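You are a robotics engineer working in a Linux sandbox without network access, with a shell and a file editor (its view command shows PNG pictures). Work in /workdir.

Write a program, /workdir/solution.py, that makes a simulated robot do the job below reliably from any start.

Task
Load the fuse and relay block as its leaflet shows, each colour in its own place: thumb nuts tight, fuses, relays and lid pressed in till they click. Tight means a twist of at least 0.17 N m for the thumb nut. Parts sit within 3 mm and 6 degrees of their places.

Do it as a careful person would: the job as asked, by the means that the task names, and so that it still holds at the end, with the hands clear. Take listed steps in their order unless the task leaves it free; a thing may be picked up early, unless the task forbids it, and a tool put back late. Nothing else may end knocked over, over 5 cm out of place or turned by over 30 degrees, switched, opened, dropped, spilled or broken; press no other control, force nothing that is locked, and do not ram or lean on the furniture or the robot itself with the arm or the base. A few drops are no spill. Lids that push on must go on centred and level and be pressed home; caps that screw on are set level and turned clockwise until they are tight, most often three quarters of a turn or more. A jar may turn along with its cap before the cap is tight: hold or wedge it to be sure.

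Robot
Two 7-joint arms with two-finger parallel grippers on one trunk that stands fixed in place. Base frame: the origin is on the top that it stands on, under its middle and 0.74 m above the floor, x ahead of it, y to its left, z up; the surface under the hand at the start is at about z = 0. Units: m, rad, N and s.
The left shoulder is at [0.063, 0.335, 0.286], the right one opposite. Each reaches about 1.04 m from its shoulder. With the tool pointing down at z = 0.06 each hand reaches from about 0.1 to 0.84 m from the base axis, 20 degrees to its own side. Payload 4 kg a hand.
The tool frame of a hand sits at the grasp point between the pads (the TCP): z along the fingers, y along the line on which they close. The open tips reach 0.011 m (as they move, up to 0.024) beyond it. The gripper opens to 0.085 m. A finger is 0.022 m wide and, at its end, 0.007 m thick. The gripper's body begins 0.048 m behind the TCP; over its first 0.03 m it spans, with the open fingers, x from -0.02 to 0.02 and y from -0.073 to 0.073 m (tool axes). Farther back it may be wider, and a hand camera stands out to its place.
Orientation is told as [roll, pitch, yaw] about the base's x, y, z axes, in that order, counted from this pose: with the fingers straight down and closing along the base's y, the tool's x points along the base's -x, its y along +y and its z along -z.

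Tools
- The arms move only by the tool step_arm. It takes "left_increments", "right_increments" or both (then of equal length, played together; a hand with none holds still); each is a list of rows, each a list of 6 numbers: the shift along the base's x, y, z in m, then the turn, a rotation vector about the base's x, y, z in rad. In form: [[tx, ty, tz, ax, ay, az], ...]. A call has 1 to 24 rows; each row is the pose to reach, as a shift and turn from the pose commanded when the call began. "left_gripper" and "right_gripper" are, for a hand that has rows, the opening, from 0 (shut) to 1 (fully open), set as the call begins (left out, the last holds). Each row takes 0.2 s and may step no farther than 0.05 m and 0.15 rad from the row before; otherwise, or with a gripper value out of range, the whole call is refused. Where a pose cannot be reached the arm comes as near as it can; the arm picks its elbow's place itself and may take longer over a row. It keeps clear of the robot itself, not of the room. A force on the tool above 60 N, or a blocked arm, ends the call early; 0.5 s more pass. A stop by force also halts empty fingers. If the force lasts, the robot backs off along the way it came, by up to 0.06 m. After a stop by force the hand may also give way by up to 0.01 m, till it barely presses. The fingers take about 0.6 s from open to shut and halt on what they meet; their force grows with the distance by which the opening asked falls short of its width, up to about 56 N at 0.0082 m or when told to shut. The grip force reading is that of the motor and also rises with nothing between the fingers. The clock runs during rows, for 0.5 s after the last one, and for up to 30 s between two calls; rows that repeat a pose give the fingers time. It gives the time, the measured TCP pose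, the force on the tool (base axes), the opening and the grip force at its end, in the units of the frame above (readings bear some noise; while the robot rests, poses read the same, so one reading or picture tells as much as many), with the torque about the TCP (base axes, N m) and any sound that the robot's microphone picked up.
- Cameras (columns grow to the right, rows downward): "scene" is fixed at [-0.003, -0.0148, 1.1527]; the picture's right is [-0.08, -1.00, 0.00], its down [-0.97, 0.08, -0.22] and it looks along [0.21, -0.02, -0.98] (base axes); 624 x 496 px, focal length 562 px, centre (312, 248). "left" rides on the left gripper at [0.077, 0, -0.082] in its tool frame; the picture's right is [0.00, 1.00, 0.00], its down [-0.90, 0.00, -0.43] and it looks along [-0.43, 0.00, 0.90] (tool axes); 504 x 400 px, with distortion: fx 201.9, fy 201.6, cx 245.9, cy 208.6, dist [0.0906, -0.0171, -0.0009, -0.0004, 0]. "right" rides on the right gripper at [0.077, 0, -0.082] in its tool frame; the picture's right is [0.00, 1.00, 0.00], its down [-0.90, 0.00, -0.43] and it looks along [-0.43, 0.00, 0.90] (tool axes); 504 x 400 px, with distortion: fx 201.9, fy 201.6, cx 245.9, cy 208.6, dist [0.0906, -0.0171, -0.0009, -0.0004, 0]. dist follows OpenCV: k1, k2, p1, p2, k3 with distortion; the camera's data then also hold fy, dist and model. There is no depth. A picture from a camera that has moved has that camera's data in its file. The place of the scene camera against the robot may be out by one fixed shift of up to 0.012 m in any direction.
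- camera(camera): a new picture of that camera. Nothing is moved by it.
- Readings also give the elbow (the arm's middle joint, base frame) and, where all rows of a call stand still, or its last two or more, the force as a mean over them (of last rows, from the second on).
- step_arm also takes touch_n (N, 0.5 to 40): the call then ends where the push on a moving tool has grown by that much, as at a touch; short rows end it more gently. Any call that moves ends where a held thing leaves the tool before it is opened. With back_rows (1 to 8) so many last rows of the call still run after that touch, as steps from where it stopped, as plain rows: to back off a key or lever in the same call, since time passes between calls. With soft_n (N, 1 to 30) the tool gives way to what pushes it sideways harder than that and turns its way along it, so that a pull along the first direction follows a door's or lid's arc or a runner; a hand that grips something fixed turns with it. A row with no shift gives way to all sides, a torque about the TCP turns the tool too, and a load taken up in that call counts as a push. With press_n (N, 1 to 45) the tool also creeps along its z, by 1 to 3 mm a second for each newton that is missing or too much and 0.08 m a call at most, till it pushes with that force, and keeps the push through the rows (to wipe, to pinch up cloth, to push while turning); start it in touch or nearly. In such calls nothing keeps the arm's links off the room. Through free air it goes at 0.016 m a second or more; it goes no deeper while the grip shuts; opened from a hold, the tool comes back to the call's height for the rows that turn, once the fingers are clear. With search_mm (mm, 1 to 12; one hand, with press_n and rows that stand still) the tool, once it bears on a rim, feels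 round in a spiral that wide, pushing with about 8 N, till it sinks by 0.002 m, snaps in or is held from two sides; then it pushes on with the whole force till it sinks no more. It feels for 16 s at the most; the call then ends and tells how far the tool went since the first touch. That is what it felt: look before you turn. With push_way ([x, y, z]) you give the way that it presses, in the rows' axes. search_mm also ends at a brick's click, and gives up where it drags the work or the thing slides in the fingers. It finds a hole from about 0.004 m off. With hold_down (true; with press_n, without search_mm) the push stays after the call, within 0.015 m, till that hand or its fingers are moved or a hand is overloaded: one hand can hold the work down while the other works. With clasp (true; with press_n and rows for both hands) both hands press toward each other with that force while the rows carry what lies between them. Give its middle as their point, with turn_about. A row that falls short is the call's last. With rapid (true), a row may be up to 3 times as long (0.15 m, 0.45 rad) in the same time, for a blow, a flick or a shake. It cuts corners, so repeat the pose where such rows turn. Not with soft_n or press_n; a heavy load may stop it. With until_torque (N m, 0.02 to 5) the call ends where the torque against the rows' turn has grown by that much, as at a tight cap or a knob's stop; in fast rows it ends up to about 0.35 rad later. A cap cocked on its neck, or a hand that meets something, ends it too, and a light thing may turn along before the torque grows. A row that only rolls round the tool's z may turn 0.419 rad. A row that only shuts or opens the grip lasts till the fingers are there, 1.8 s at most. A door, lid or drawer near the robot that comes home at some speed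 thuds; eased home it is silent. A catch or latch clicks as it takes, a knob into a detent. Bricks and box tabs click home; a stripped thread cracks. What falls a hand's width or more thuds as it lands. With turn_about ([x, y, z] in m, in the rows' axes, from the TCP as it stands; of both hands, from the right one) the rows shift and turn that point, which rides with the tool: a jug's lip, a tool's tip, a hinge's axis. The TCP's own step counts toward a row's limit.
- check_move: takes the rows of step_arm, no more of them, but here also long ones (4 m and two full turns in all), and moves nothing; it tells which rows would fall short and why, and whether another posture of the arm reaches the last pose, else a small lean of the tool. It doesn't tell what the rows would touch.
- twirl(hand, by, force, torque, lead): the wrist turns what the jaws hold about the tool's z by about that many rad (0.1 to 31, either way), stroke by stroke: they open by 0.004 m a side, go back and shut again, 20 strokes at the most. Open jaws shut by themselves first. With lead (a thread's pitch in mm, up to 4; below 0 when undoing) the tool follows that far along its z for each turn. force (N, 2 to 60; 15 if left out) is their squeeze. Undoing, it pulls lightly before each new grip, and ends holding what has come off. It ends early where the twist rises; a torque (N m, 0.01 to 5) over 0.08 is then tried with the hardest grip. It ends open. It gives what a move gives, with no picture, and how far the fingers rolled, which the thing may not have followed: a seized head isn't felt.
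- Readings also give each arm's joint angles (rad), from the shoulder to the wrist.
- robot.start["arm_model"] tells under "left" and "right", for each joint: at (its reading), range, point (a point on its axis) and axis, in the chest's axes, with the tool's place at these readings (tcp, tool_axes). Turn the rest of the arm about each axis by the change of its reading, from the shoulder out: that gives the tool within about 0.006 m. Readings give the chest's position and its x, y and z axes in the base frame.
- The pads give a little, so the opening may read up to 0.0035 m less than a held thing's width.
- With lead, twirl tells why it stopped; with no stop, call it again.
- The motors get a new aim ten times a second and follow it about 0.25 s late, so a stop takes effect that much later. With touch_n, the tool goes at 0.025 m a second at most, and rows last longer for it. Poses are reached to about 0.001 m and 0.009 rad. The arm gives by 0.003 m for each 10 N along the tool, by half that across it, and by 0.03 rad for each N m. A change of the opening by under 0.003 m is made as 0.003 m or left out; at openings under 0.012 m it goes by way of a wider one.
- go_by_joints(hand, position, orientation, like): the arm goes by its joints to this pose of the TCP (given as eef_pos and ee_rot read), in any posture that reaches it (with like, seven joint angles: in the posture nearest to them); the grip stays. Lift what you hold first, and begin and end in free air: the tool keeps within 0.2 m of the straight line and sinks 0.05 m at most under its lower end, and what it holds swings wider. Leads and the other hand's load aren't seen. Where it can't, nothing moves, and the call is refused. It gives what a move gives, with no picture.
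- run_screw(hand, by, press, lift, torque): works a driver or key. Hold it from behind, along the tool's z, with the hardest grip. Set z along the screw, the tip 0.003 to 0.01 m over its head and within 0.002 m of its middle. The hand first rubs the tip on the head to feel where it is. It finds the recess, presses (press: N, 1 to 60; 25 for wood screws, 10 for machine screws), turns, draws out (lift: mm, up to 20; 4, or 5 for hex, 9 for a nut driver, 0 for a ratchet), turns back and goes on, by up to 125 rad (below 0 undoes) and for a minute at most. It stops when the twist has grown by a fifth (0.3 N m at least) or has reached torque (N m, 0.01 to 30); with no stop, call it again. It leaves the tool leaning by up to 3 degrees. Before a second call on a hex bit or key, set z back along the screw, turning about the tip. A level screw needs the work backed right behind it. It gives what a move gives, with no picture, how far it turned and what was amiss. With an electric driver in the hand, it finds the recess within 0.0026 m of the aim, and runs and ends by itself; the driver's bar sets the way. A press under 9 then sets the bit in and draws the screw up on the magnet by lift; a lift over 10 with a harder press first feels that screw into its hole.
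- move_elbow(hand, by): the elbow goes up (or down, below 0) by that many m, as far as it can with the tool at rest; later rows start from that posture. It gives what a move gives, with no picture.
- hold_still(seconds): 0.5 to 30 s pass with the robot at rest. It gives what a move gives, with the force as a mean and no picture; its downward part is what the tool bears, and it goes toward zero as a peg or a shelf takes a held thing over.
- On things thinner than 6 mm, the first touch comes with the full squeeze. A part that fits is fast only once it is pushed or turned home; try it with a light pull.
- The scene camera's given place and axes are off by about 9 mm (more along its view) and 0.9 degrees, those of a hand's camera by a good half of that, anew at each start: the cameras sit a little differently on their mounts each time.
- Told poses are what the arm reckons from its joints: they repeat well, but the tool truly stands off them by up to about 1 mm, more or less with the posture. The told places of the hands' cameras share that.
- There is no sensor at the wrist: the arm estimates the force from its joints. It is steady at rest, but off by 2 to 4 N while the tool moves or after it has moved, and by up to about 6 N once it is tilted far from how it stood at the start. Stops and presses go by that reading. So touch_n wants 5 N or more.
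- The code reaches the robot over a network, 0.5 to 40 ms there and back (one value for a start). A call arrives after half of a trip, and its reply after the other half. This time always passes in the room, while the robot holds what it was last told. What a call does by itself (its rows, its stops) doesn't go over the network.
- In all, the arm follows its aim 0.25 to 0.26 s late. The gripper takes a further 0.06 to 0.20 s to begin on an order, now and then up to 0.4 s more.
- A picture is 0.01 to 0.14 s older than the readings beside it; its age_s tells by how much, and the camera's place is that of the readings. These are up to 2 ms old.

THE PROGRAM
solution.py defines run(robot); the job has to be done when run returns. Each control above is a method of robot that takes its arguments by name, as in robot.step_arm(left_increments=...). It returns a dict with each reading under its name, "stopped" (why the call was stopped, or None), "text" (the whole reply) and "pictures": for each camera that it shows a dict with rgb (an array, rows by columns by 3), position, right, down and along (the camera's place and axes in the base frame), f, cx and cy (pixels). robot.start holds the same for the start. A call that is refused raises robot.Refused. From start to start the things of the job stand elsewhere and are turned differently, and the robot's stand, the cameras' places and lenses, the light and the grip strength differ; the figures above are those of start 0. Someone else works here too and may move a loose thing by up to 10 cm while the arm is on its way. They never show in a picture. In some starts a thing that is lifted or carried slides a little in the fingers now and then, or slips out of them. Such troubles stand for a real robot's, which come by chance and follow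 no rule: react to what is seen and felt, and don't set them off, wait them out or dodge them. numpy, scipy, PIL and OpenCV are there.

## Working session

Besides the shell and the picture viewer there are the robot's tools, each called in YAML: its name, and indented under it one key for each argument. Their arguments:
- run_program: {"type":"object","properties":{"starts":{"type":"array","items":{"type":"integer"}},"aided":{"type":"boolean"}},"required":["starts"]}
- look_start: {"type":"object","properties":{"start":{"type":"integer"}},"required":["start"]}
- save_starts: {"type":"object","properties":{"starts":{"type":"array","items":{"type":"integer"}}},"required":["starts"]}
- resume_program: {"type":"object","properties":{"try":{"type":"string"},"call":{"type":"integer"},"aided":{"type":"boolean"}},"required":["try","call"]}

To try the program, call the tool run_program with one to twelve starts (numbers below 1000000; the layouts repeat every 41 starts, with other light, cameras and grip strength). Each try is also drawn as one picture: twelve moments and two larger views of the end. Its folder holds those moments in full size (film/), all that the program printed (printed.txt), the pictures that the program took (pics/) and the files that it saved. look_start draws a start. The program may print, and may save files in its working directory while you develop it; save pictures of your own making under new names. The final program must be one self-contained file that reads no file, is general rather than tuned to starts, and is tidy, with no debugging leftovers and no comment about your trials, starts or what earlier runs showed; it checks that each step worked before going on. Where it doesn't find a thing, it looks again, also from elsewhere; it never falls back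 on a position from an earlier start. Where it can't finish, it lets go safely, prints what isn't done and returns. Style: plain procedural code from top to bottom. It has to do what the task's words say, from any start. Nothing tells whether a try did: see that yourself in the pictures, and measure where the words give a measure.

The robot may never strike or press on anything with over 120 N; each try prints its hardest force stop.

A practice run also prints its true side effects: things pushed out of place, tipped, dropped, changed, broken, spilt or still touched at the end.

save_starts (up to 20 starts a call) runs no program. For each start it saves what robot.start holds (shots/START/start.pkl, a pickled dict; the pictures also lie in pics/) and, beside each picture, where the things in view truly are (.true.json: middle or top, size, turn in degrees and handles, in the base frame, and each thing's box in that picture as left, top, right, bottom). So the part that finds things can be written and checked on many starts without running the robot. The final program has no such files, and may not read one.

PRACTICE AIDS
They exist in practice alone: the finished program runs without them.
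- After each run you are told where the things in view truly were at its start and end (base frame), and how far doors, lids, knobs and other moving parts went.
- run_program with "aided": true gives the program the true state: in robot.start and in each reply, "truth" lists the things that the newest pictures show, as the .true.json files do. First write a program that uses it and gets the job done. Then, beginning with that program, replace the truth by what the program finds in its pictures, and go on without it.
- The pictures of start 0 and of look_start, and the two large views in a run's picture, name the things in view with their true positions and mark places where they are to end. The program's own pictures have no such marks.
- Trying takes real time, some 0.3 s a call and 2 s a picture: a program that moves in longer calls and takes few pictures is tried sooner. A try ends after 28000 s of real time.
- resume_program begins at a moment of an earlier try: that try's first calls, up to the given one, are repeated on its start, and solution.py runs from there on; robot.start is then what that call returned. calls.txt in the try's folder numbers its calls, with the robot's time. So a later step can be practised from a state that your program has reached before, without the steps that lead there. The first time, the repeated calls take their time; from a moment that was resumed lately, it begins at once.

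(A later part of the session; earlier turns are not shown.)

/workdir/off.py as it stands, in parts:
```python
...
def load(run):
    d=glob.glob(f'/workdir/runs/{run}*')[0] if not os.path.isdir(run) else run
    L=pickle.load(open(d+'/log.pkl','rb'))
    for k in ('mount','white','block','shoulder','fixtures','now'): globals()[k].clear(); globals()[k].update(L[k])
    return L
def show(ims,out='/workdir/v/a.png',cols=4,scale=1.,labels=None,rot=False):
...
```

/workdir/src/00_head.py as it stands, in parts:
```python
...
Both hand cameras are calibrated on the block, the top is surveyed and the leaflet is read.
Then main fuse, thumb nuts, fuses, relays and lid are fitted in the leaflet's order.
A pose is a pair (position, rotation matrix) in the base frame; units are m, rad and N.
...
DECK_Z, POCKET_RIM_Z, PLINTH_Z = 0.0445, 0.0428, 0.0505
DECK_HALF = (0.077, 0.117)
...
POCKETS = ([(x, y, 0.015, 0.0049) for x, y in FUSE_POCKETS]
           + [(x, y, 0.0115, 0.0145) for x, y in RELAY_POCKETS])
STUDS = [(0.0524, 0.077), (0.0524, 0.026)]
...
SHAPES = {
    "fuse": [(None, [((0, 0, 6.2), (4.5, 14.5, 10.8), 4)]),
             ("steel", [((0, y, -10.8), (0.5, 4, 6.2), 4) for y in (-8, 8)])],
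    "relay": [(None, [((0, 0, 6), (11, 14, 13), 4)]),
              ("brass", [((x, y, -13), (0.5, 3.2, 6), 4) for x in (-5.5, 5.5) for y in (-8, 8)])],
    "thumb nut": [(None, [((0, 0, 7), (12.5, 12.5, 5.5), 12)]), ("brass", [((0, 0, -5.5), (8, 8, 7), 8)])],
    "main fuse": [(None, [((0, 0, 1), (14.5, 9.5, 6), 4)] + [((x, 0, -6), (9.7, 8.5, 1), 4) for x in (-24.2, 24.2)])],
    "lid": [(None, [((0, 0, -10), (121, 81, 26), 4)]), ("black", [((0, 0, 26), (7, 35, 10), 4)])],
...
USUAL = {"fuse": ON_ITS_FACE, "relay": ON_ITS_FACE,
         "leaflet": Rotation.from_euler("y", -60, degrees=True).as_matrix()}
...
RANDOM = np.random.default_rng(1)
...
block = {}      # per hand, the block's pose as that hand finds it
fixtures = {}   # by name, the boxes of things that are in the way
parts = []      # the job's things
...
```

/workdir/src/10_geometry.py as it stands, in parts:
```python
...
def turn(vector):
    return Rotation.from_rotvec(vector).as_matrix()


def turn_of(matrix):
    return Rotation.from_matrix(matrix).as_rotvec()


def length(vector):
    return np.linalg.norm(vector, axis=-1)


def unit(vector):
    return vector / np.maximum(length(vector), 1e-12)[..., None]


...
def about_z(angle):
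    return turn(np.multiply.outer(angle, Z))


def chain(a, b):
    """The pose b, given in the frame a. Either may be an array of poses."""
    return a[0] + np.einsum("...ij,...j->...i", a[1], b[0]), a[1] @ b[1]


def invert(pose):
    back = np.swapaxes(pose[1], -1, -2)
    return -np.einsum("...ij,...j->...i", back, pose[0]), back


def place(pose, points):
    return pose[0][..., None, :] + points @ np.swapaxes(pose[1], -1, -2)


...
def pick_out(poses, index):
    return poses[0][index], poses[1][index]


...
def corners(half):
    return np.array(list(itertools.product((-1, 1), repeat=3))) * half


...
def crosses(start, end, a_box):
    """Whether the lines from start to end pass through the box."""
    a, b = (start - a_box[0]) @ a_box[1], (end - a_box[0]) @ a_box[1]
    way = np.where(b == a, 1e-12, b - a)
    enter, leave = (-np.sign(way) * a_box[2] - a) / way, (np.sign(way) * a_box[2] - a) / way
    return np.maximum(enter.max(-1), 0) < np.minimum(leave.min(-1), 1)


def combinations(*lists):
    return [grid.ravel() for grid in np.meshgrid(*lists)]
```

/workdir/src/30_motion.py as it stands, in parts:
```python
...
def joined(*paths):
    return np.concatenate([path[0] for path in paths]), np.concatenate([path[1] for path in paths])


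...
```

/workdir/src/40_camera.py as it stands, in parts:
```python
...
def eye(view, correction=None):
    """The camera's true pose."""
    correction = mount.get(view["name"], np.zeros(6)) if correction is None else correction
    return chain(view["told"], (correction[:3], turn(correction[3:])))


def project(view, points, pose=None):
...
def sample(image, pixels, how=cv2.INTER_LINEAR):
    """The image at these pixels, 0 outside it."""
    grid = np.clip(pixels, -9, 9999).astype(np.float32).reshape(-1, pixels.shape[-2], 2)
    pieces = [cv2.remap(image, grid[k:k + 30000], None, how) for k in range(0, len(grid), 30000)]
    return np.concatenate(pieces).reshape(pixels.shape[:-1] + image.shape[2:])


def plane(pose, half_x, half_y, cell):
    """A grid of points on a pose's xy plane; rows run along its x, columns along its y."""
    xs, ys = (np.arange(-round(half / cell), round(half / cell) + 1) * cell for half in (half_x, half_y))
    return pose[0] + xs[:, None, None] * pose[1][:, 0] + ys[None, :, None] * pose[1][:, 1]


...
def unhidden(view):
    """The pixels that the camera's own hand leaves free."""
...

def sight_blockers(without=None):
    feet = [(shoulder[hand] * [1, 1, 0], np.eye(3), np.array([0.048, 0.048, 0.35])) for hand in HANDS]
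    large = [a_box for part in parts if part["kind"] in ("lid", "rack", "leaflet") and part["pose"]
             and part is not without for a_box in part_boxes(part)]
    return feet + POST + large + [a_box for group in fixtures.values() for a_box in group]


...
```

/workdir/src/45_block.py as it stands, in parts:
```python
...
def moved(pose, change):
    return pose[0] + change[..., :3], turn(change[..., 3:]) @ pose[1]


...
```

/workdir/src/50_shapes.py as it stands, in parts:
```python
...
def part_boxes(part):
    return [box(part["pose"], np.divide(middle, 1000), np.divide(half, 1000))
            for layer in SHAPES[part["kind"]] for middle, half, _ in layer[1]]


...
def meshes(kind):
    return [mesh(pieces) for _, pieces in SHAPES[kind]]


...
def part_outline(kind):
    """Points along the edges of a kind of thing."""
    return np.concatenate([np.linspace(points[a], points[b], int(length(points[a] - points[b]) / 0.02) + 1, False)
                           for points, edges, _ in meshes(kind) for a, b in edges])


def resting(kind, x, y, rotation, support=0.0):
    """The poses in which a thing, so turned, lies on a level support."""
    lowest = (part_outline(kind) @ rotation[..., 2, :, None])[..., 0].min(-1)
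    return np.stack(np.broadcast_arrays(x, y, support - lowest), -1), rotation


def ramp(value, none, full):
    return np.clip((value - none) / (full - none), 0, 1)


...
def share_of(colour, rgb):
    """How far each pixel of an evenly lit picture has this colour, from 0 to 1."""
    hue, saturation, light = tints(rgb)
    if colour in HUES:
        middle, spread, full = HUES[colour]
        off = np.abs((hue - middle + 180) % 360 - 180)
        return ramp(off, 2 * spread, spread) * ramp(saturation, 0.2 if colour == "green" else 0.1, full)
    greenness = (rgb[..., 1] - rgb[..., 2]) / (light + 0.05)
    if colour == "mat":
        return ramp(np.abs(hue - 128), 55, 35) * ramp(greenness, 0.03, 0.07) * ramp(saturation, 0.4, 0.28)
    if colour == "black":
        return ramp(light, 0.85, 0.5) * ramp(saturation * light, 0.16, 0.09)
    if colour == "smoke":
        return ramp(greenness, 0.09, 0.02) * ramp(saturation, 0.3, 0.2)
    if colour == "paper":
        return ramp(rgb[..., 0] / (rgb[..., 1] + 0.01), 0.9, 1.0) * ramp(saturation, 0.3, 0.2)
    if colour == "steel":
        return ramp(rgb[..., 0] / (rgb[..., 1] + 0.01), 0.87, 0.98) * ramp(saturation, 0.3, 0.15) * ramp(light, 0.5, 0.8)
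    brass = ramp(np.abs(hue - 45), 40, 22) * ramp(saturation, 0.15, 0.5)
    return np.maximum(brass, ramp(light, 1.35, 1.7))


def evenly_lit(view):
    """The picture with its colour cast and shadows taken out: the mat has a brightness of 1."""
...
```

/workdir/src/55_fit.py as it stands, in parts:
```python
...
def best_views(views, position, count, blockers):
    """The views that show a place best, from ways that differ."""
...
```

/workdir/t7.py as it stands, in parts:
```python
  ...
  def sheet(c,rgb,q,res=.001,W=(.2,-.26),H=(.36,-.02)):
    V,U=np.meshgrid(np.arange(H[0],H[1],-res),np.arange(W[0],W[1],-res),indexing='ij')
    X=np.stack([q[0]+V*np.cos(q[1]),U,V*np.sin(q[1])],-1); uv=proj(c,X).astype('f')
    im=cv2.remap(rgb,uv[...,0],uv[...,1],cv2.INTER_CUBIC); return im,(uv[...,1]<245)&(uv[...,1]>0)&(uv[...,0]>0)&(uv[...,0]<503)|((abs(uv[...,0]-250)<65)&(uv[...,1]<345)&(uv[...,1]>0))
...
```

View /workdir/v/a.png

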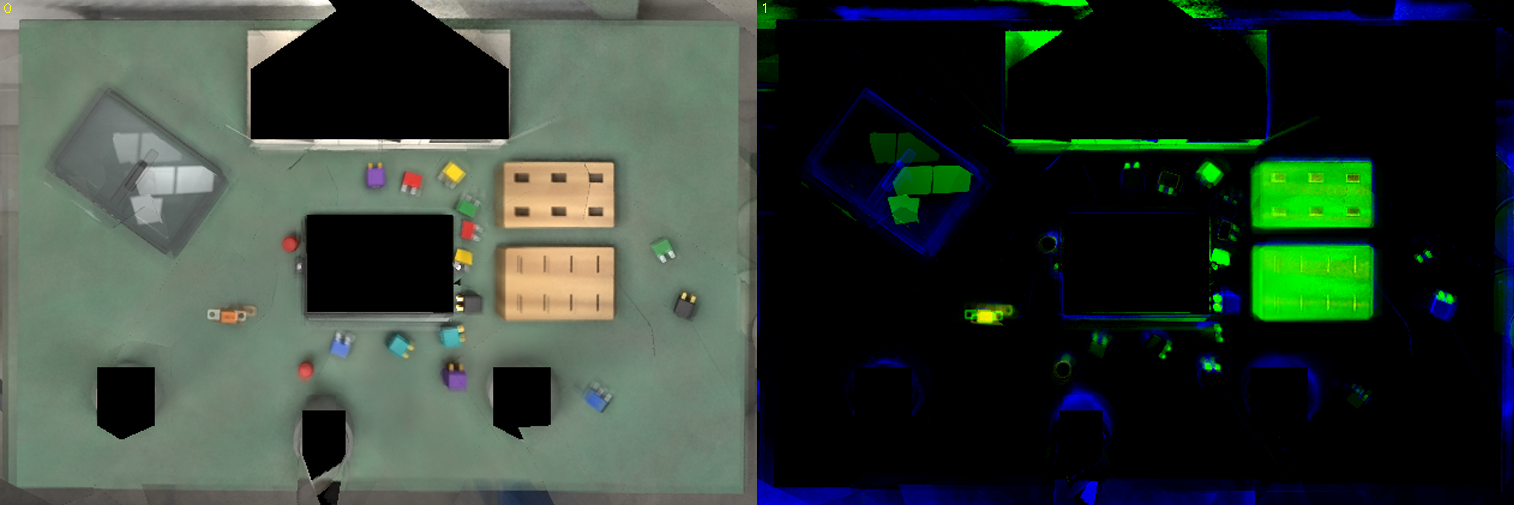

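```bash
cd /workdir && cat >> off.py <<'E'
def truth_of(L):
    o={}
    for v in L['views']:
        for t in v.get('truth') or []: o[(t['name'],tuple(t['centre']))]=t
    return list(o.values())
NM={'fuse':'maxi fuse','relay':'plug-in relay','lid':'fuse block lid'}
def zoom(view,p,r=.045,n=150,things=(),img=None):
    px=project(view,np.array([p]))[0]; k=r/length(eye(view)[0]-p)*202*1.1; s=n/2/k
    M=np.array([[s,0,n/2-px[0]*s],[0,s,n/2-px[1]*s]])
    im=cv2.warpAffine(view['rgb'] if img is None else img,M,(n,n),flags=cv2.INTER_CUBIC); o=im.copy()
    for kind,pose in things:
        for pts,edges,_ in meshes(kind):
            q=np.clip((project(view,place(pose,pts))-px)*s+n/2,-1e4,1e4)
            for a,b in edges: cv2.line(o,tuple((q[a]*16).astype(int)),tuple((q[b]*16).astype(int)),(255,255,255),1,cv2.LINE_AA,4)
    return cv2.addWeighted(im,.55,o,.45,0)
E
cat > t16.py <<'E'
exec(open('off.py').read())
ims=[];lab=[]
for run,name,idx in [('014_start0','main fuse',0),('014_start3','main fuse',0),('014_start7','main fuse',0)]:
    L=load(run); V=[v for v in L['views'] if v['tag'] in('survey','cal')]; Tr=truth_of(L)
    t=[t for t in Tr if t['name']==name]; print(t); p=np.array(t[idx]['centre'])
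    for v in sorted(best_views(V,p,9,sight_blockers()),key=lambda v:v['time']): ims.append(zoom(v,p)); lab.append('%s %.0f'%(v['name'][0],v['time']))
    while len(ims)%9: ims.append(ims[-1]*0); lab.append('')
L=load('014_start0'); V=[v for v in L['views'] if v['tag'] in('survey','cal')]
for p in ([.212,-.601,.011],[.215,-.24,.011]):
    p=np.array(p)
    for v in best_views(V,p,4,sight_blockers()): ims.append(zoom(v,p)); lab.append(str(sample(evenly_lit(v),project(v,p[None]+.005*Z))[0]))
show(ims,cols=9,labels=lab)
E
python3 t16.py
```

```text
[{'name': 'main fuse', 'centre': [0.191, 0.16, 0.007], 'size': [0.068, 0.019, 0.014], 'yaw': -92.0, 'tilt': 0, 'foot_top_z': [0.0, 0.014]}]
[{'name': 'main fuse', 'centre': [0.261, 0.543, 0.007], 'size': [0.068, 0.019, 0.014], 'yaw': -28.0, 'tilt': 0, 'foot_top_z': [0.0, 0.014]}]
[{'name': 'main fuse', 'centre': [0.22, 0.462, 0.007], 'size': [0.068, 0.019, 0.014], 'yaw': 110.0, 'tilt': 0, 'foot_top_z': [0.0, 0.014]}]
```

View /workdir/v/a.png

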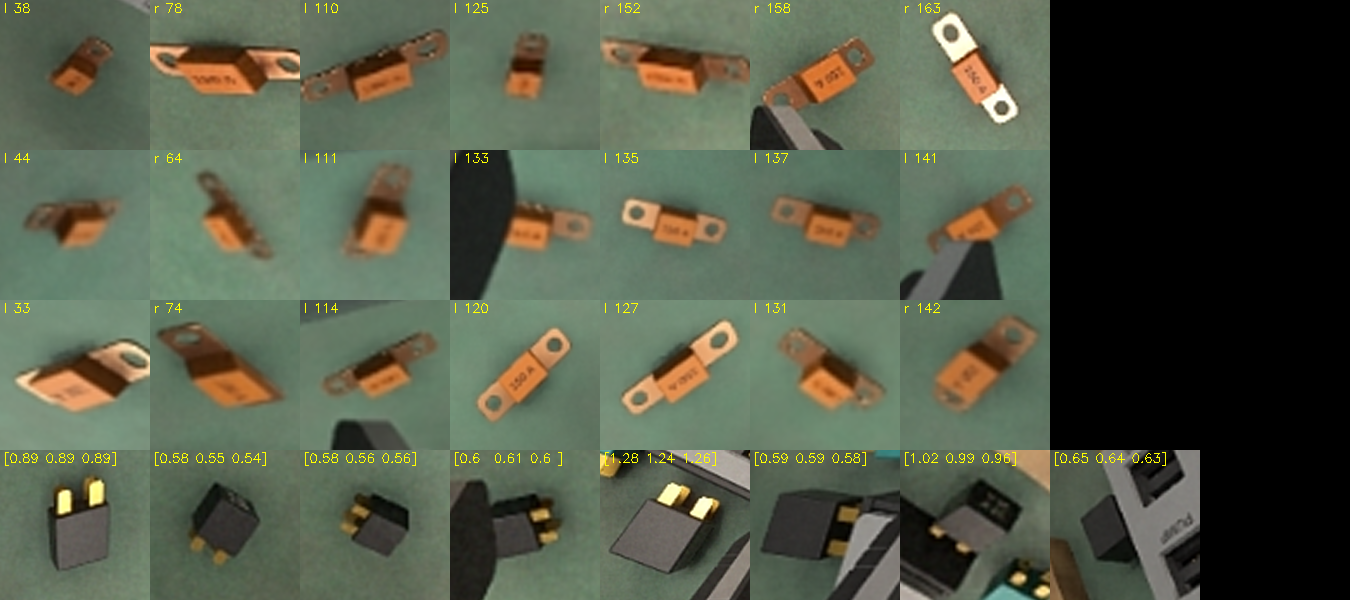

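```bash
cd /workdir && cat > t17.py <<'E'
exec(open('off.py').read())
ims=[]
for run in ('014_start0','014_start17'):
    L=load(run); v=[v for v in L['views'] if v['tag']=='leaflet'][0]
    B=block['left'][0]; pose=(B+[.276,0,.132],USUAL['leaflet'])
    pts=plane(pose,.17,.23,.0007)
    ims.append(sample(v['rgb'],project(v,pts),cv2.INTER_CUBIC)[::-1,::-1])
show(ims,cols=2)
E
python3 t17.py
```

```text
(no output)
```

View /workdir/v/a.png

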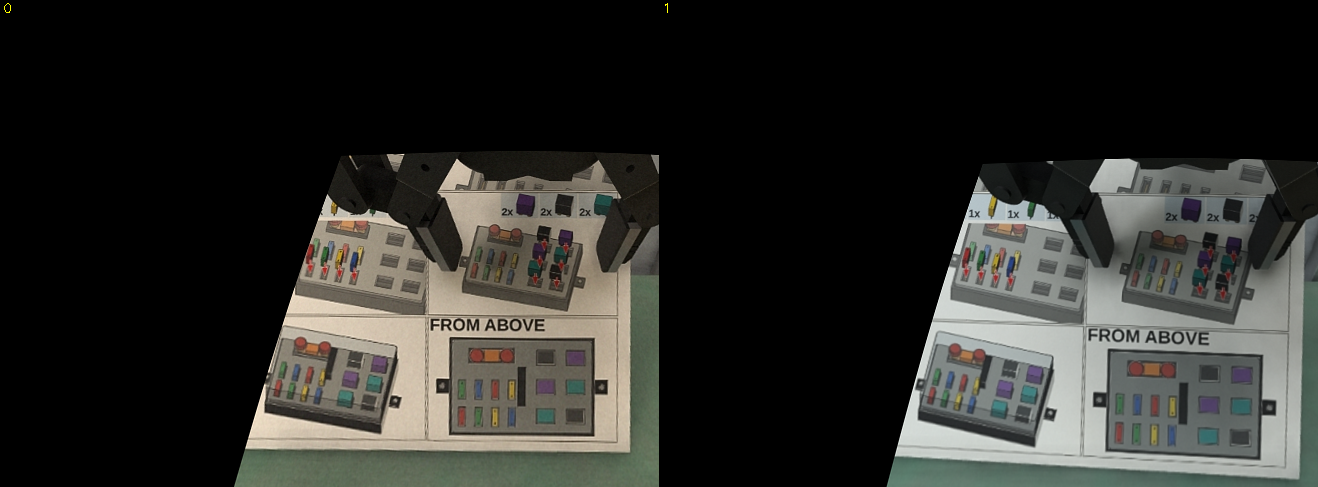

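```bash
cd /workdir && python3 - <<'E'
import re
def sub(f,a,b):
    s=open(f).read(); assert a in s,(f,a); open(f,'w').write(s.replace(a,b))
sub('src/00_head.py','''    "main fuse": [(None, [((0, 0, 1), (14.5, 9.5, 6), 4)] + [((x, 0, -6), (9.7, 8.5, 1), 4) for x in (-24.2, 24.2)])],''',
'''    "main fuse": [(None, [((0, 0, 0), (14.5, 9.5, 7), 4)]),
                  ("copper", [((x, 0, -6), (9.7, 8.5, 1), 4) for x in (-24.2, 24.2)])],''')
sub('src/50_shapes.py','''    greenness = (rgb[..., 1] - rgb[..., 2]) / (light + 0.05)
    if colour == "mat":
        return ramp(np.abs(hue - 128), 55, 35) * ramp(greenness, 0.03, 0.07) * ramp(saturation, 0.4, 0.28)
    if colour == "black":
        return ramp(light, 0.85, 0.5) * ramp(saturation * light, 0.16, 0.09)
    if colour == "smoke":
        return ramp(greenness, 0.09, 0.02) * ramp(saturation, 0.3, 0.2)
    if colour == "paper":
        return ramp(rgb[..., 0] / (rgb[..., 1] + 0.01), 0.9, 1.0) * ramp(saturation, 0.3, 0.2)
    if colour == "steel":
        return ramp(rgb[..., 0] / (rgb[..., 1] + 0.01), 0.87, 0.98) * ramp(saturation, 0.3, 0.15) * ramp(light, 0.5, 0.8)
    brass = ramp(np.abs(hue - 45), 40, 22) * ramp(saturation, 0.15, 0.5)
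    return np.maximum(brass, ramp(light, 1.35, 1.7))
''','''    greenness = (rgb[..., 1] - (rgb[..., 0] + rgb[..., 2]) / 2) / (light + 0.05)
    if colour == "mat":
        return ramp(np.abs(hue - 128), 55, 35) * ramp(greenness, 0.04, 0.08) * ramp(saturation, 0.4, 0.28)
    grey = ramp(greenness, 0.11, 0.03) * ramp(saturation * np.minimum(light, 1), 0.25, 0.12)
    if colour == "black":
        return grey * ramp(light, 1.7, 1.3)
    if colour == "steel":
        return grey * ramp(light, 0.5, 0.8)
    if colour == "grey":
        return grey
    warm = ramp(np.abs(hue - (45 if colour == "brass" else 25)), 40, 22) * ramp(saturation, 0.1, 0.4)
    return np.maximum(warm, ramp(light, 1.35, 1.7))
''')
E
cat > src/55_fit.py <<'E'
# ---------------------------------------------------------------- finding things

def sight_of(view, points, blockers):
    """The colours that a view shows at these points, and whether they are in plain sight."""
    position, rotation = eye(view)
    pixels = project(view, points)
    plain = sample(unhidden(view), pixels, cv2.INTER_NEAREST) * ((points - position) @ rotation[:, 2] > 0.01)
    low = np.minimum(points.reshape(-1, 3).min(0), position)
    high = np.maximum(points.reshape(-1, 3).max(0), position)
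    for a_box in blockers:
        span = np.abs(a_box[1]) @ a_box[2]
        if (a_box[0] + span > low).all() and (a_box[0] - span < high).all():
            plain[plain > 0] = ~crosses(position, points[plain > 0], a_box)
    return sample(evenly_lit(view), pixels), plain.astype(np.float32)


def grey_behind(view, points, rgb):
    """Where a grey pixel may just as well belong to the block, the robot or the lid behind these points."""
    origin = eye(view)[0]
    ends = origin + (points - origin) * (origin[2] / np.maximum(origin[2] - points[..., 2:], 0.01))
    on_deck = place(invert(block[view["name"]]), origin + (ends - origin) * (1 - DECK_Z / origin[2]))
    x, y = on_deck[..., 0], on_deck[..., 1]
    on_light = (np.abs(x) < DECK_HALF[0] - 0.003) & (np.abs(y) < DECK_HALF[1] - 0.003) & (rgb.mean(-1) < 0.75)
    for px, py, half_x, half_y in POCKETS + [(*np.mean(STUDS, 0), 0.016, 0.042)]:
        on_light &= (np.abs(x - px) > half_x + 0.002) | (np.abs(y - py) > half_y + 0.002)
    boxes = sight_blockers(kinds=("lid", "leaflet"))
    return ~on_light & np.any([crosses(origin, ends, (*a_box[:2], a_box[2] + 0.002)) for a_box in boxes], 0)


def sharpness(view, points):
    """1 for a point seen from straight above at 0.2 m, less from farther off or aslant."""
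    toward = eye(view)[0] - points
    return 0.2 * toward[..., 2] / (toward * toward).sum(-1)


def overlay(views, points, colours):
    """For each colour, its share at these points as all the views show it together."""
    sums, total = {colour: 0 for colour in colours}, 1e-3
    for view in views:
        rgb, plain = sight_of(view, points, sight_blockers())
        weight = plain * np.clip(sharpness(view, points), 0, 0.7).astype(np.float32) ** 3
        total = total + weight
        for colour in colours:
            share = share_of(colour, rgb) * weight
            if colour == "black":
                share[share > 0] *= ~grey_behind(view, points[share > 0], rgb[share > 0])
            sums[colour] = sums[colour] + share
    return {colour: sums[colour] / total for colour in colours}


def best_views(views, position, size, count, blockers):
    """The views that show a thing of this size best, from ways that differ."""
    points = position + corners(size * np.array([0.6, 0.6, 0.2])) + 0.2 * size * Z
    scores = np.array([sight_of(view, points, blockers)[1].mean() ** 2 * min(sharpness(view, position), 1.2)
                       for view in views])
    ways, chosen = unit(np.array([eye(view)[0] for view in views]) - position), []
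    while len(chosen) < count and scores.max() > 0.03:
        chosen.append(views[scores.argmax()])
        scores *= ramp(length(ways - ways[scores.argmax()]), 0, 0.7)
    return chosen


def scorer(part, views, screen, half, blockers):
    """Makes a function that tells, for poses of a thing, how much of the right colour less how much of
    the wrong colour its outline holds, and the outline's area. Both are reckoned on a screen near it."""
    cell, sheets = half / 70, []
    points = plane(screen, half, half, cell)
    for view in views:
        rgb, plain = sight_of(view, points, blockers)
        shares = [share_of(layer[0] or part["colour"], rgb) for layer in SHAPES[part["kind"]]]
        maps = [(share - 0.5) * plain for share in shares]
        maps[1:] = [0.7 * layer * (1 - shares[0] * (layer < 0)) for layer in maps[1:]]
        if part["colour"] == "black":
            maps[0] *= ~((maps[0] > 0) & grey_behind(view, points, rgb))
        sums = [(np.cumsum(layer, 1) - layer / 2).astype(np.float32) for layer in maps]
        toward = (eye(view)[0] - screen[0]) @ screen[1]
        sheets.append((toward, sums, min(abs(toward[2]) / (toward @ toward), 7)))
    along = (np.arange(8 if half < 0.1 else 24)[:, None] + 0.5) / (8 if half < 0.1 else 24)

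    def score(poses):
        right = area = 0
        for layer, (corner_points, edges, faces) in enumerate(meshes(part["kind"])):
            local = place(chain(invert(screen), poses), corner_points)
            for origin, sums, weight in sheets:
                flat = origin[:2] + (local[..., :2] - origin[:2]) * origin[2] / (origin[2] - local[..., 2:])
                flat = np.clip(flat[..., ::-1] / cell + 70, 0, 140).astype(np.float32)
                start, way = flat[:, edges[:, 0]], flat[:, edges[:, 1]] - flat[:, edges[:, 0]]
                pixels = (start[:, :, None] + along.astype(np.float32) * way[:, :, None]).reshape(len(flat), -1, 2)
                inside = (sample(sums[layer], pixels).reshape(len(flat), len(edges), -1).mean(2) * way[..., 1]) @ faces.T
                sizes = ((start[..., 0] + way[..., 0] / 2) * way[..., 1]) @ faces.T
                right = right + weight * (inside * np.sign(sizes)).sum(1)
                area = area + weight * np.abs(sizes).sum(1) * (0.35 if layer else 0.5)
        scale = cell ** 2 / sum(sheet[2] for sheet in sheets)
        return right * scale, area * scale

    return score


def improve(score, poses, spread, keep=(8, 4, 2, 1), bound=None):
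    """Climbs from the best of the poses by ever smaller random changes. The spread is a matrix whose
    rows are the changes allowed, each a shift and a turn. Gives the best pose, its score and its fill."""
    def value(tried):
        return score(tried)[0] * (1 if bound is None else bound(tried))

    weights = np.log(8.5 / np.arange(1, 9))
    for stage, count in enumerate(keep):
        poses = pick_out(poses, np.argsort(-value(poses))[:count])
        count = len(poses[0])
        for size in 0.78 ** np.arange(3 * stage, 3 * stage + (3 if count > 1 else 5)):
            changes = RANDOM.normal(size=(count, 16, len(spread))) @ spread * size
            changes = np.concatenate([changes, -changes], 1)
            tried = moved((np.repeat(poses[0], 32, 0), np.repeat(poses[1], 32, 0)), changes.reshape(-1, 6))
            best = np.argsort(-value(tried).reshape(count, 32))[:, :8]
            poses = moved(poses, weights @ changes[np.arange(count)[:, None], best] / weights.sum())
    right, area = score(poses)
    return pick_out(poses, 0), right[0], right[0] / max(area[0], 1e-9)


def fit_thing(part, views, position, reach=0.004):
    """The pose of a thing near a position: (pose, score, fill). It lies on the top in its usual way,
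    unless some other pose fits clearly better."""
    kind = part["kind"]
    size = length(part_outline(kind)).max()
    blockers = sight_blockers(part) + [part_boxes(other)[0] for other in parts if other is not part and other["pose"]
                                       and 0.012 < length(other["pose"][0] - position) < 0.07]
    views = best_views(views, position, size, 4, blockers)
    if not views:
        return None, 0, 0
    screen = position, USUAL[kind] if kind == "leaflet" else np.eye(3)
    score = scorer(part, views, screen, 1.5 * size + 0.016 + reach, blockers)
    yaws = turn_of(block["left"][1])[2:] if kind == "leaflet" else np.arange(24) * np.pi / 12
    dx, dy, yaw = combinations([-reach, 0, reach], [-reach, 0, reach], yaws)
    spread = np.diag([0.002 + size / 50] * 3 + [0.003 / size + 0.02] * 3)
    lying = improve(score, resting(kind, position[0] + dx, position[1] + dy, about_z(yaw) @ USUAL.get(kind, np.eye(3))),
                    spread[[0, 1, 5]])
    if size > 0.1 or lying[2] < 0.1:
        return lying

    def above_top(poses):
        return ramp(place(poses, meshes(kind)[0][0])[..., 2].min(1), -0.02, -0.0005)

    tried = moved(lying[0], RANDOM.normal(size=(100, 6)) @ spread * 1.5)
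    if lying[2] < 0.62:
        rotations = Rotation.random(900, RANDOM).as_matrix()
        tried = joined(tried, (position + RANDOM.normal(size=(900, 3)) * [0.003, 0.003, 0.006], rotations))
    free = improve(score, tried, spread, (12, 6, 3, 1) if lying[2] < 0.62 else (3, 2, 1, 1), above_top)
    LAST[:] = lying, free
    return free if free[1] > lying[1] + 0.07 * abs(lying[1]) else lying


LAST = []


def peaks(share, points, size, count):
    """The patches of this size in a map that stand out most from their surroundings: (strength, middle)."""
    cells = int(size / length(points[0, 1] - points[0, 0])) | 1
    full = cv2.GaussianBlur(cv2.blur(share, (cells, cells)) - cv2.blur(share, (4 * cells + 1,) * 2), (0, 0), cells / 6)
    full, found = full * on_top(points), []
    while len(found) < count and full.max() > 0.12:
        row, column = np.unravel_index(full.argmax(), full.shape)
        found.append((full.max(), points[row, column]))
        cv2.circle(full, (int(column), int(row)), int(1.3 * cells), 0, -1)
    return found


def on_top(points):
    local = place(invert(block["left"]), points)
    return (np.abs(local[..., 0] - 0.025) < 0.38) & (np.abs(local[..., 1]) < 0.59)


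def search(wanted, views, middle, half, heights=(0.009, 0.02)):
    """Gives poses to those of the wanted things that the views show within a rectangle."""
    sorts = sorted({(part["kind"], part["colour"]) for part in wanted})
    grids = [plane((middle * [1, 1, 0] + height * Z, np.eye(3)), *half, 0.003) for height in heights]
    maps, found = [overlay(views, points, {colour for _, colour in sorts}) for points in grids], []
    for kind, colour in sorts:
        size = 0.8 * np.sort(np.ptp(meshes(kind)[0][0], axis=0))[1]
        alike = [part for part in parts if part["colour"] == colour]
        spots = [peak for points, shares in zip(grids, maps) for peak in peaks(shares[colour], points, size, len(alike) + 1)]
        taken = [part["pose"][0] for part in alike if part["pose"]]
        for _, spot in sorted(spots, key=lambda peak: -peak[0]):
            if all(length(spot - other) > size for other in taken):
                taken.append(spot)
                found.append((*fit_thing({"kind": kind, "colour": colour}, views, spot), kind, colour))
    for pose, _, fill, kind, colour in sorted(found, key=lambda entry: -entry[1]):
        part = next((p for p in wanted if (p["kind"], p["colour"], p["pose"]) == (kind, colour, None)), None)
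        if part and fill > 0.3 and all(length(pose[0] - other["pose"][0]) > 0.017 for other in parts if other["pose"]):
            part.update(pose=pose, fill=fill)
E
python3 - <<'E'
def sub(f,a,b):
    s=open(f).read(); assert a in s,(f,a); open(f,'w').write(s.replace(a,b))
sub('/workdir/src/40_camera.py','def sight_blockers(without=None):','def sight_blockers(without=None, kinds=("lid", "rack", "leaflet")):')
sub('/workdir/src/40_camera.py','part["kind"] in ("lid", "rack", "leaflet") and part["pose"]','part["kind"] in kinds and part["pose"]')
E
cat > t14.py <<'E'
exec(open('off.py').read())
def report(part,Tr):
    c=[t for t in Tr if t['name']==NM.get(part['kind'],part['kind'])]; p,Rm=part['pose']
    t=min(c,key=lambda t:length(p-t['centre'])) if c else None
    ax={'relay':1,'fuse':1}.get(part['kind'],0)
    e=(p-t['centre'])*1e3 if t else p*1e3
    yaw=np.degrees(np.arctan2(Rm[1,ax],Rm[0,ax])); dy=(yaw-(t['yaw'] if t else 0)+45)%90-45
    return e,dy*(part['kind']!='thumb nut'),np.degrees(np.arccos(Rm[2,2])),t['tilt'] if t else -1
def newparts():
    return [dict(kind=k,colour=c,pose=None) for k,c in [('fuse',c) for c in('green','blue','red','yellow')]*2+[('relay',c) for c in('black','purple','teal')]*2+[('thumb nut','red')]*2+[('main fuse','orange')]]
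ims=[];lab=[]
for run in sys.argv[1:]:
    L=load(run); V=[v for v in L['views'] if v['tag'] in('survey','cal')]; Tr=truth_of(L); parts.clear(); del fixtures['leaflet']
    t=time.time(); B=block['left'][0]
    big=[dict(kind='leaflet',colour='grey',pose=None)]; parts+=big
    r=fit_thing(big[0],V,B+[.276,0,.132],.015); big[0].update(pose=r[0],fill=r[2])
    w=[dict(kind='rack',colour='wood',pose=None) for _ in(0,1)]; parts+=w; search(w,V,B+[.025,0,0],(.39,.59),(.018,))
    w=[dict(kind='lid',colour='grey',pose=None)]; parts+=w; search(w,V,B+[.025,0,0],(.39,.59),(.05,))
    w=newparts(); parts+=w; search(w,V,B+[.025,0,0],(.39,.59)); print(run,'%.0fs'%(time.time()-t),len(Tr),block['left'][0]*1e3,block['right'][0]*1e3)
    E=[]
    for p in parts:
        if not p['pose']: print('  ',p['kind'],p['colour'],'NOT FOUND'); continue
        r=report(p,Tr); small=p['kind'] not in('lid','rack','leaflet')
        odd=length(r[0])>3.5 or abs(r[1])>2.5 or abs(r[2]-r[3])>3 or p['fill']<.5
        if odd or not small: print(f"   {p['kind']:10s}{p['colour']:7s} fill {p['fill']:.2f}",r[0].round(1),'dyaw %.1f tilt %.0f/%d'%r[1:])
        else: E.append(np.r_[r[0],r[1],p['fill']])
        if small and odd: ims.append(zoom(best_views(V,p['pose'][0],.025,1,sight_blockers())[0],p['pose'][0],things=[(p['kind'],p['pose'])])); lab.append(run[9:]+p['colour']+'%.2f'%p['fill'])
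    print('   ok',len(E),'mean',np.mean(E,0),'sd',np.std(E,0))
if ims: show(ims,cols=9,labels=lab)
E
python3 t14.py 014_start0 014_start3 014_start7 014_start17 014_start19 014_start28
```

```text
014_start0 18s 17 [274.72 -90.93   0.  ] [275.4 -91.3   0. ]
   leaflet   grey    fill 0.46 [554.7 -92.7 132.6] dyaw -0.1 tilt 60/-1
   rack      wood    fill 0.99 [ 246.6 -391.7    9. ] dyaw 1.1 tilt 0/-1
   rack      wood    fill 0.88 [ 396.7 -391.5    9. ] dyaw -0.3 tilt 0/-1
   lid       grey    fill 0.62 [273.4 -92.3  36. ] dyaw 0.7 tilt nan/-1
   fuse      blue    fill 0.46 [ 1.2 -0.6 -0.5] dyaw -1.7 tilt 90/90
   relay     black   fill 0.67 [  95.1 -223.3   29.2] dyaw -19.5 tilt 134/90
   relay     black   fill 0.36 [ 0.2 -2.6  6. ] dyaw -6.9 tilt 73/90
   ok 14 mean [ 0.16 -1.54 -0.31 -0.02  0.66] sd [0.57 0.54 0.23 0.84 0.09]
014_start3 18s 21 [324.81 159.87   0.  ] [325.26 159.44   0.  ]
   leaflet grey NOT FOUND
   rack      wood    fill 0.92 [ 295.2 -139.9    9. ] dyaw 1.8 tilt 0/-1
   rack      wood    fill 0.87 [ 445.1 -140.3    9. ] dyaw 0.1 tilt 0/-1
   lid       grey    fill 0.63 [-120.5 -356.     0. ] dyaw 1.3 tilt 0/0
   fuse      green   fill 0.46 [-0.2 -1.8 -0.5] dyaw 1.9 tilt 90/90
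   fuse      blue    fill 0.96 [-241.5  -22.1   28.2] dyaw -39.6 tilt 171/90
   fuse      green   fill 0.34 [-0.1  0.3 -0.5] dyaw 0.2 tilt 90/90
   fuse      yellow  fill 0.31 [-0.1  0.8  0.7] dyaw 2.0 tilt 61/90
   relay     black   fill 0.51 [-48.6 122.4   9.8] dyaw 11.1 tilt 76/90
   relay     black   fill 0.55 [-74.6 302.4   7.9] dyaw -14.4 tilt 44/90
   main fuse orange  fill 0.48 [ 0.4 -0.4  0. ] dyaw -0.5 tilt 0/0
   ok 10 mean [ 0.05 -0.3  -0.3  -0.14  0.67] sd [0.67 0.49 0.24 0.74 0.1 ]
014_start7 16s 16 [323.71 159.18   0.  ] [324.13 159.24   0.  ]
   leaflet   grey    fill 0.48 [583.6 189.9 132.6] dyaw 0.4 tilt 60/-1
   rack      wood    fill 0.93 [ 297.7 -139.9    9. ] dyaw -0.4 tilt 0/-1
   rack      wood    fill 0.57 [ 444.8 -141.     9. ] dyaw 0.0 tilt 0/-1
   lid       grey    fill 0.60 [320.9 153.5  36. ] dyaw -1.3 tilt 0/-1
   fuse      green   fill 0.44 [ 0.3 -1.7  2.3] dyaw 0.4 tilt 89/90
   relay     black   fill 0.55 [ 80.8 340.   18.1] dyaw -7.0 tilt 41/90
   relay black NOT FOUND
   relay teal NOT FOUND
   thumb nut red     fill 0.59 [-211.2  374.9   -0.5] dyaw -0.0 tilt 0/0
   ok 12 mean [-0.48 -0.79  0.25  0.57  0.64] sd [0.72 0.61 1.32 0.67 0.05]
014_start17 17s 16 [324.6   60.19   0.  ] [324.25  59.94   0.  ]
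   leaflet grey NOT FOUND
   rack      wood    fill 0.96 [ 296.2 -238.4    9. ] dyaw 1.2 tilt 0/-1
   rack      wood    fill 0.86 [ 446.6 -238.6    9. ] dyaw -0.6 tilt 0/-1
   lid       grey    fill 0.65 [325.9  62.1  36. ] dyaw -0.1 tilt 0/-1
   fuse green NOT FOUND
   fuse green NOT FOUND
   relay     black   fill 0.43 [ 90.4 -26.8   6.3] dyaw 13.1 tilt 46/90
   relay     purple  fill 0.60 [-0.9  2.8  2. ] dyaw 3.8 tilt 57/90
   relay     black   fill 0.45 [ 0.7 -1.3  6.4] dyaw -3.2 tilt 89/90
   thumb nut red     fill 0.64 [174.8   6.8  -0.5] dyaw 0.0 tilt 0/0
   ok 11 mean [-0.51  0.27 -0.01 -0.06  0.68] sd [0.96 0.49 0.93 1.04 0.1 ]
014_start19 20s 16 [324.5  -40.05   0.  ] [323.76 -39.61   0.  ]
   leaflet   grey    fill 0.53 [600.9 -45.3 132.6] dyaw 0.6 tilt 60/-1
   rack      wood    fill 0.99 [ 295.6 -339.9    9. ] dyaw 0.6 tilt 0/-1
   rack      wood    fill 0.87 [ 444.4 -340.4    9. ] dyaw -0.4 tilt 0/-1
   lid       grey    fill 0.63 [324.7 -40.   36. ] dyaw 0.3 tilt 0/-1
   fuse      green   fill 0.31 [-0.   0.  -0.5] dyaw 0.5 tilt 90/90
   fuse      red     fill 0.72 [ 0.   0.8 -0.5] dyaw -41.7 tilt 90/90
   relay     black   fill 0.49 [105.7 279.3  13.6] dyaw 43.7 tilt 104/90
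   relay     purple  fill 0.71 [-0.5  0.8  1.5] dyaw -1.9 tilt 82/90
   relay     black   fill 0.47 [ 89.2 -24.3   0. ] dyaw 0.1 tilt 90/90
   relay     teal    fill 0.50 [-1.1 -1.1  1.7] dyaw -3.0 tilt 90/90
   thumb nut red     fill 0.61 [-227.1  148.4   -0.5] dyaw -0.0 tilt 0/0
   ok 10 mean [-0.65  0.06 -0.35  0.34  0.7 ] sd [0.95 0.42 0.23 0.56 0.1 ]
014_start28 18s 19 [ 324.89 -139.6     0.  ] [ 324.37 -139.05    0.  ]
   leaflet   grey    fill 0.42 [ 602.3 -137.5  132.6] dyaw 0.1 tilt 60/-1
   rack      wood    fill 0.94 [ 295.6 -438.     9. ] dyaw 0.7 tilt 0/-1
   rack      wood    fill 0.84 [ 445.8 -438.8    9. ] dyaw -0.8 tilt 0/-1
   lid       grey    fill 0.63 [ -93.9 -301.1    0. ] dyaw 2.9 tilt 0/0
   fuse      blue    fill 0.65 [0.2 1.4 1.1] dyaw -0.9 tilt 85/90
   fuse      yellow  fill 0.68 [-0.2  0.9  2.2] dyaw 22.8 tilt 75/79
   fuse green NOT FOUND
   fuse      red     fill 0.70 [-0.   1.1  1.8] dyaw -0.8 tilt 86/90
   relay     black   fill 0.47 [231.4  71.7   0. ] dyaw -31.8 tilt 90/90
   relay     purple  fill 0.58 [0.1 1.  3.9] dyaw -2.1 tilt 94/90
   relay     black   fill 0.32 [-2.5  1.5  5.8] dyaw 6.0 tilt 105/90
   main fuse orange  fill 0.42 [0.8 0.1 0. ] dyaw -0.0 tilt 0/0
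   ok 9 mean [-0.38  1.38  0.21  0.29  0.62] sd [0.43 0.84 0.98 0.45 0.08]/workdir/t14.py:8: RuntimeWarning: invalid value encountered in arccos
  return e,dy*(part['kind']!='thumb nut'),np.degrees(np.arccos(Rm[2,2])),t['tilt'] if t else -1
```

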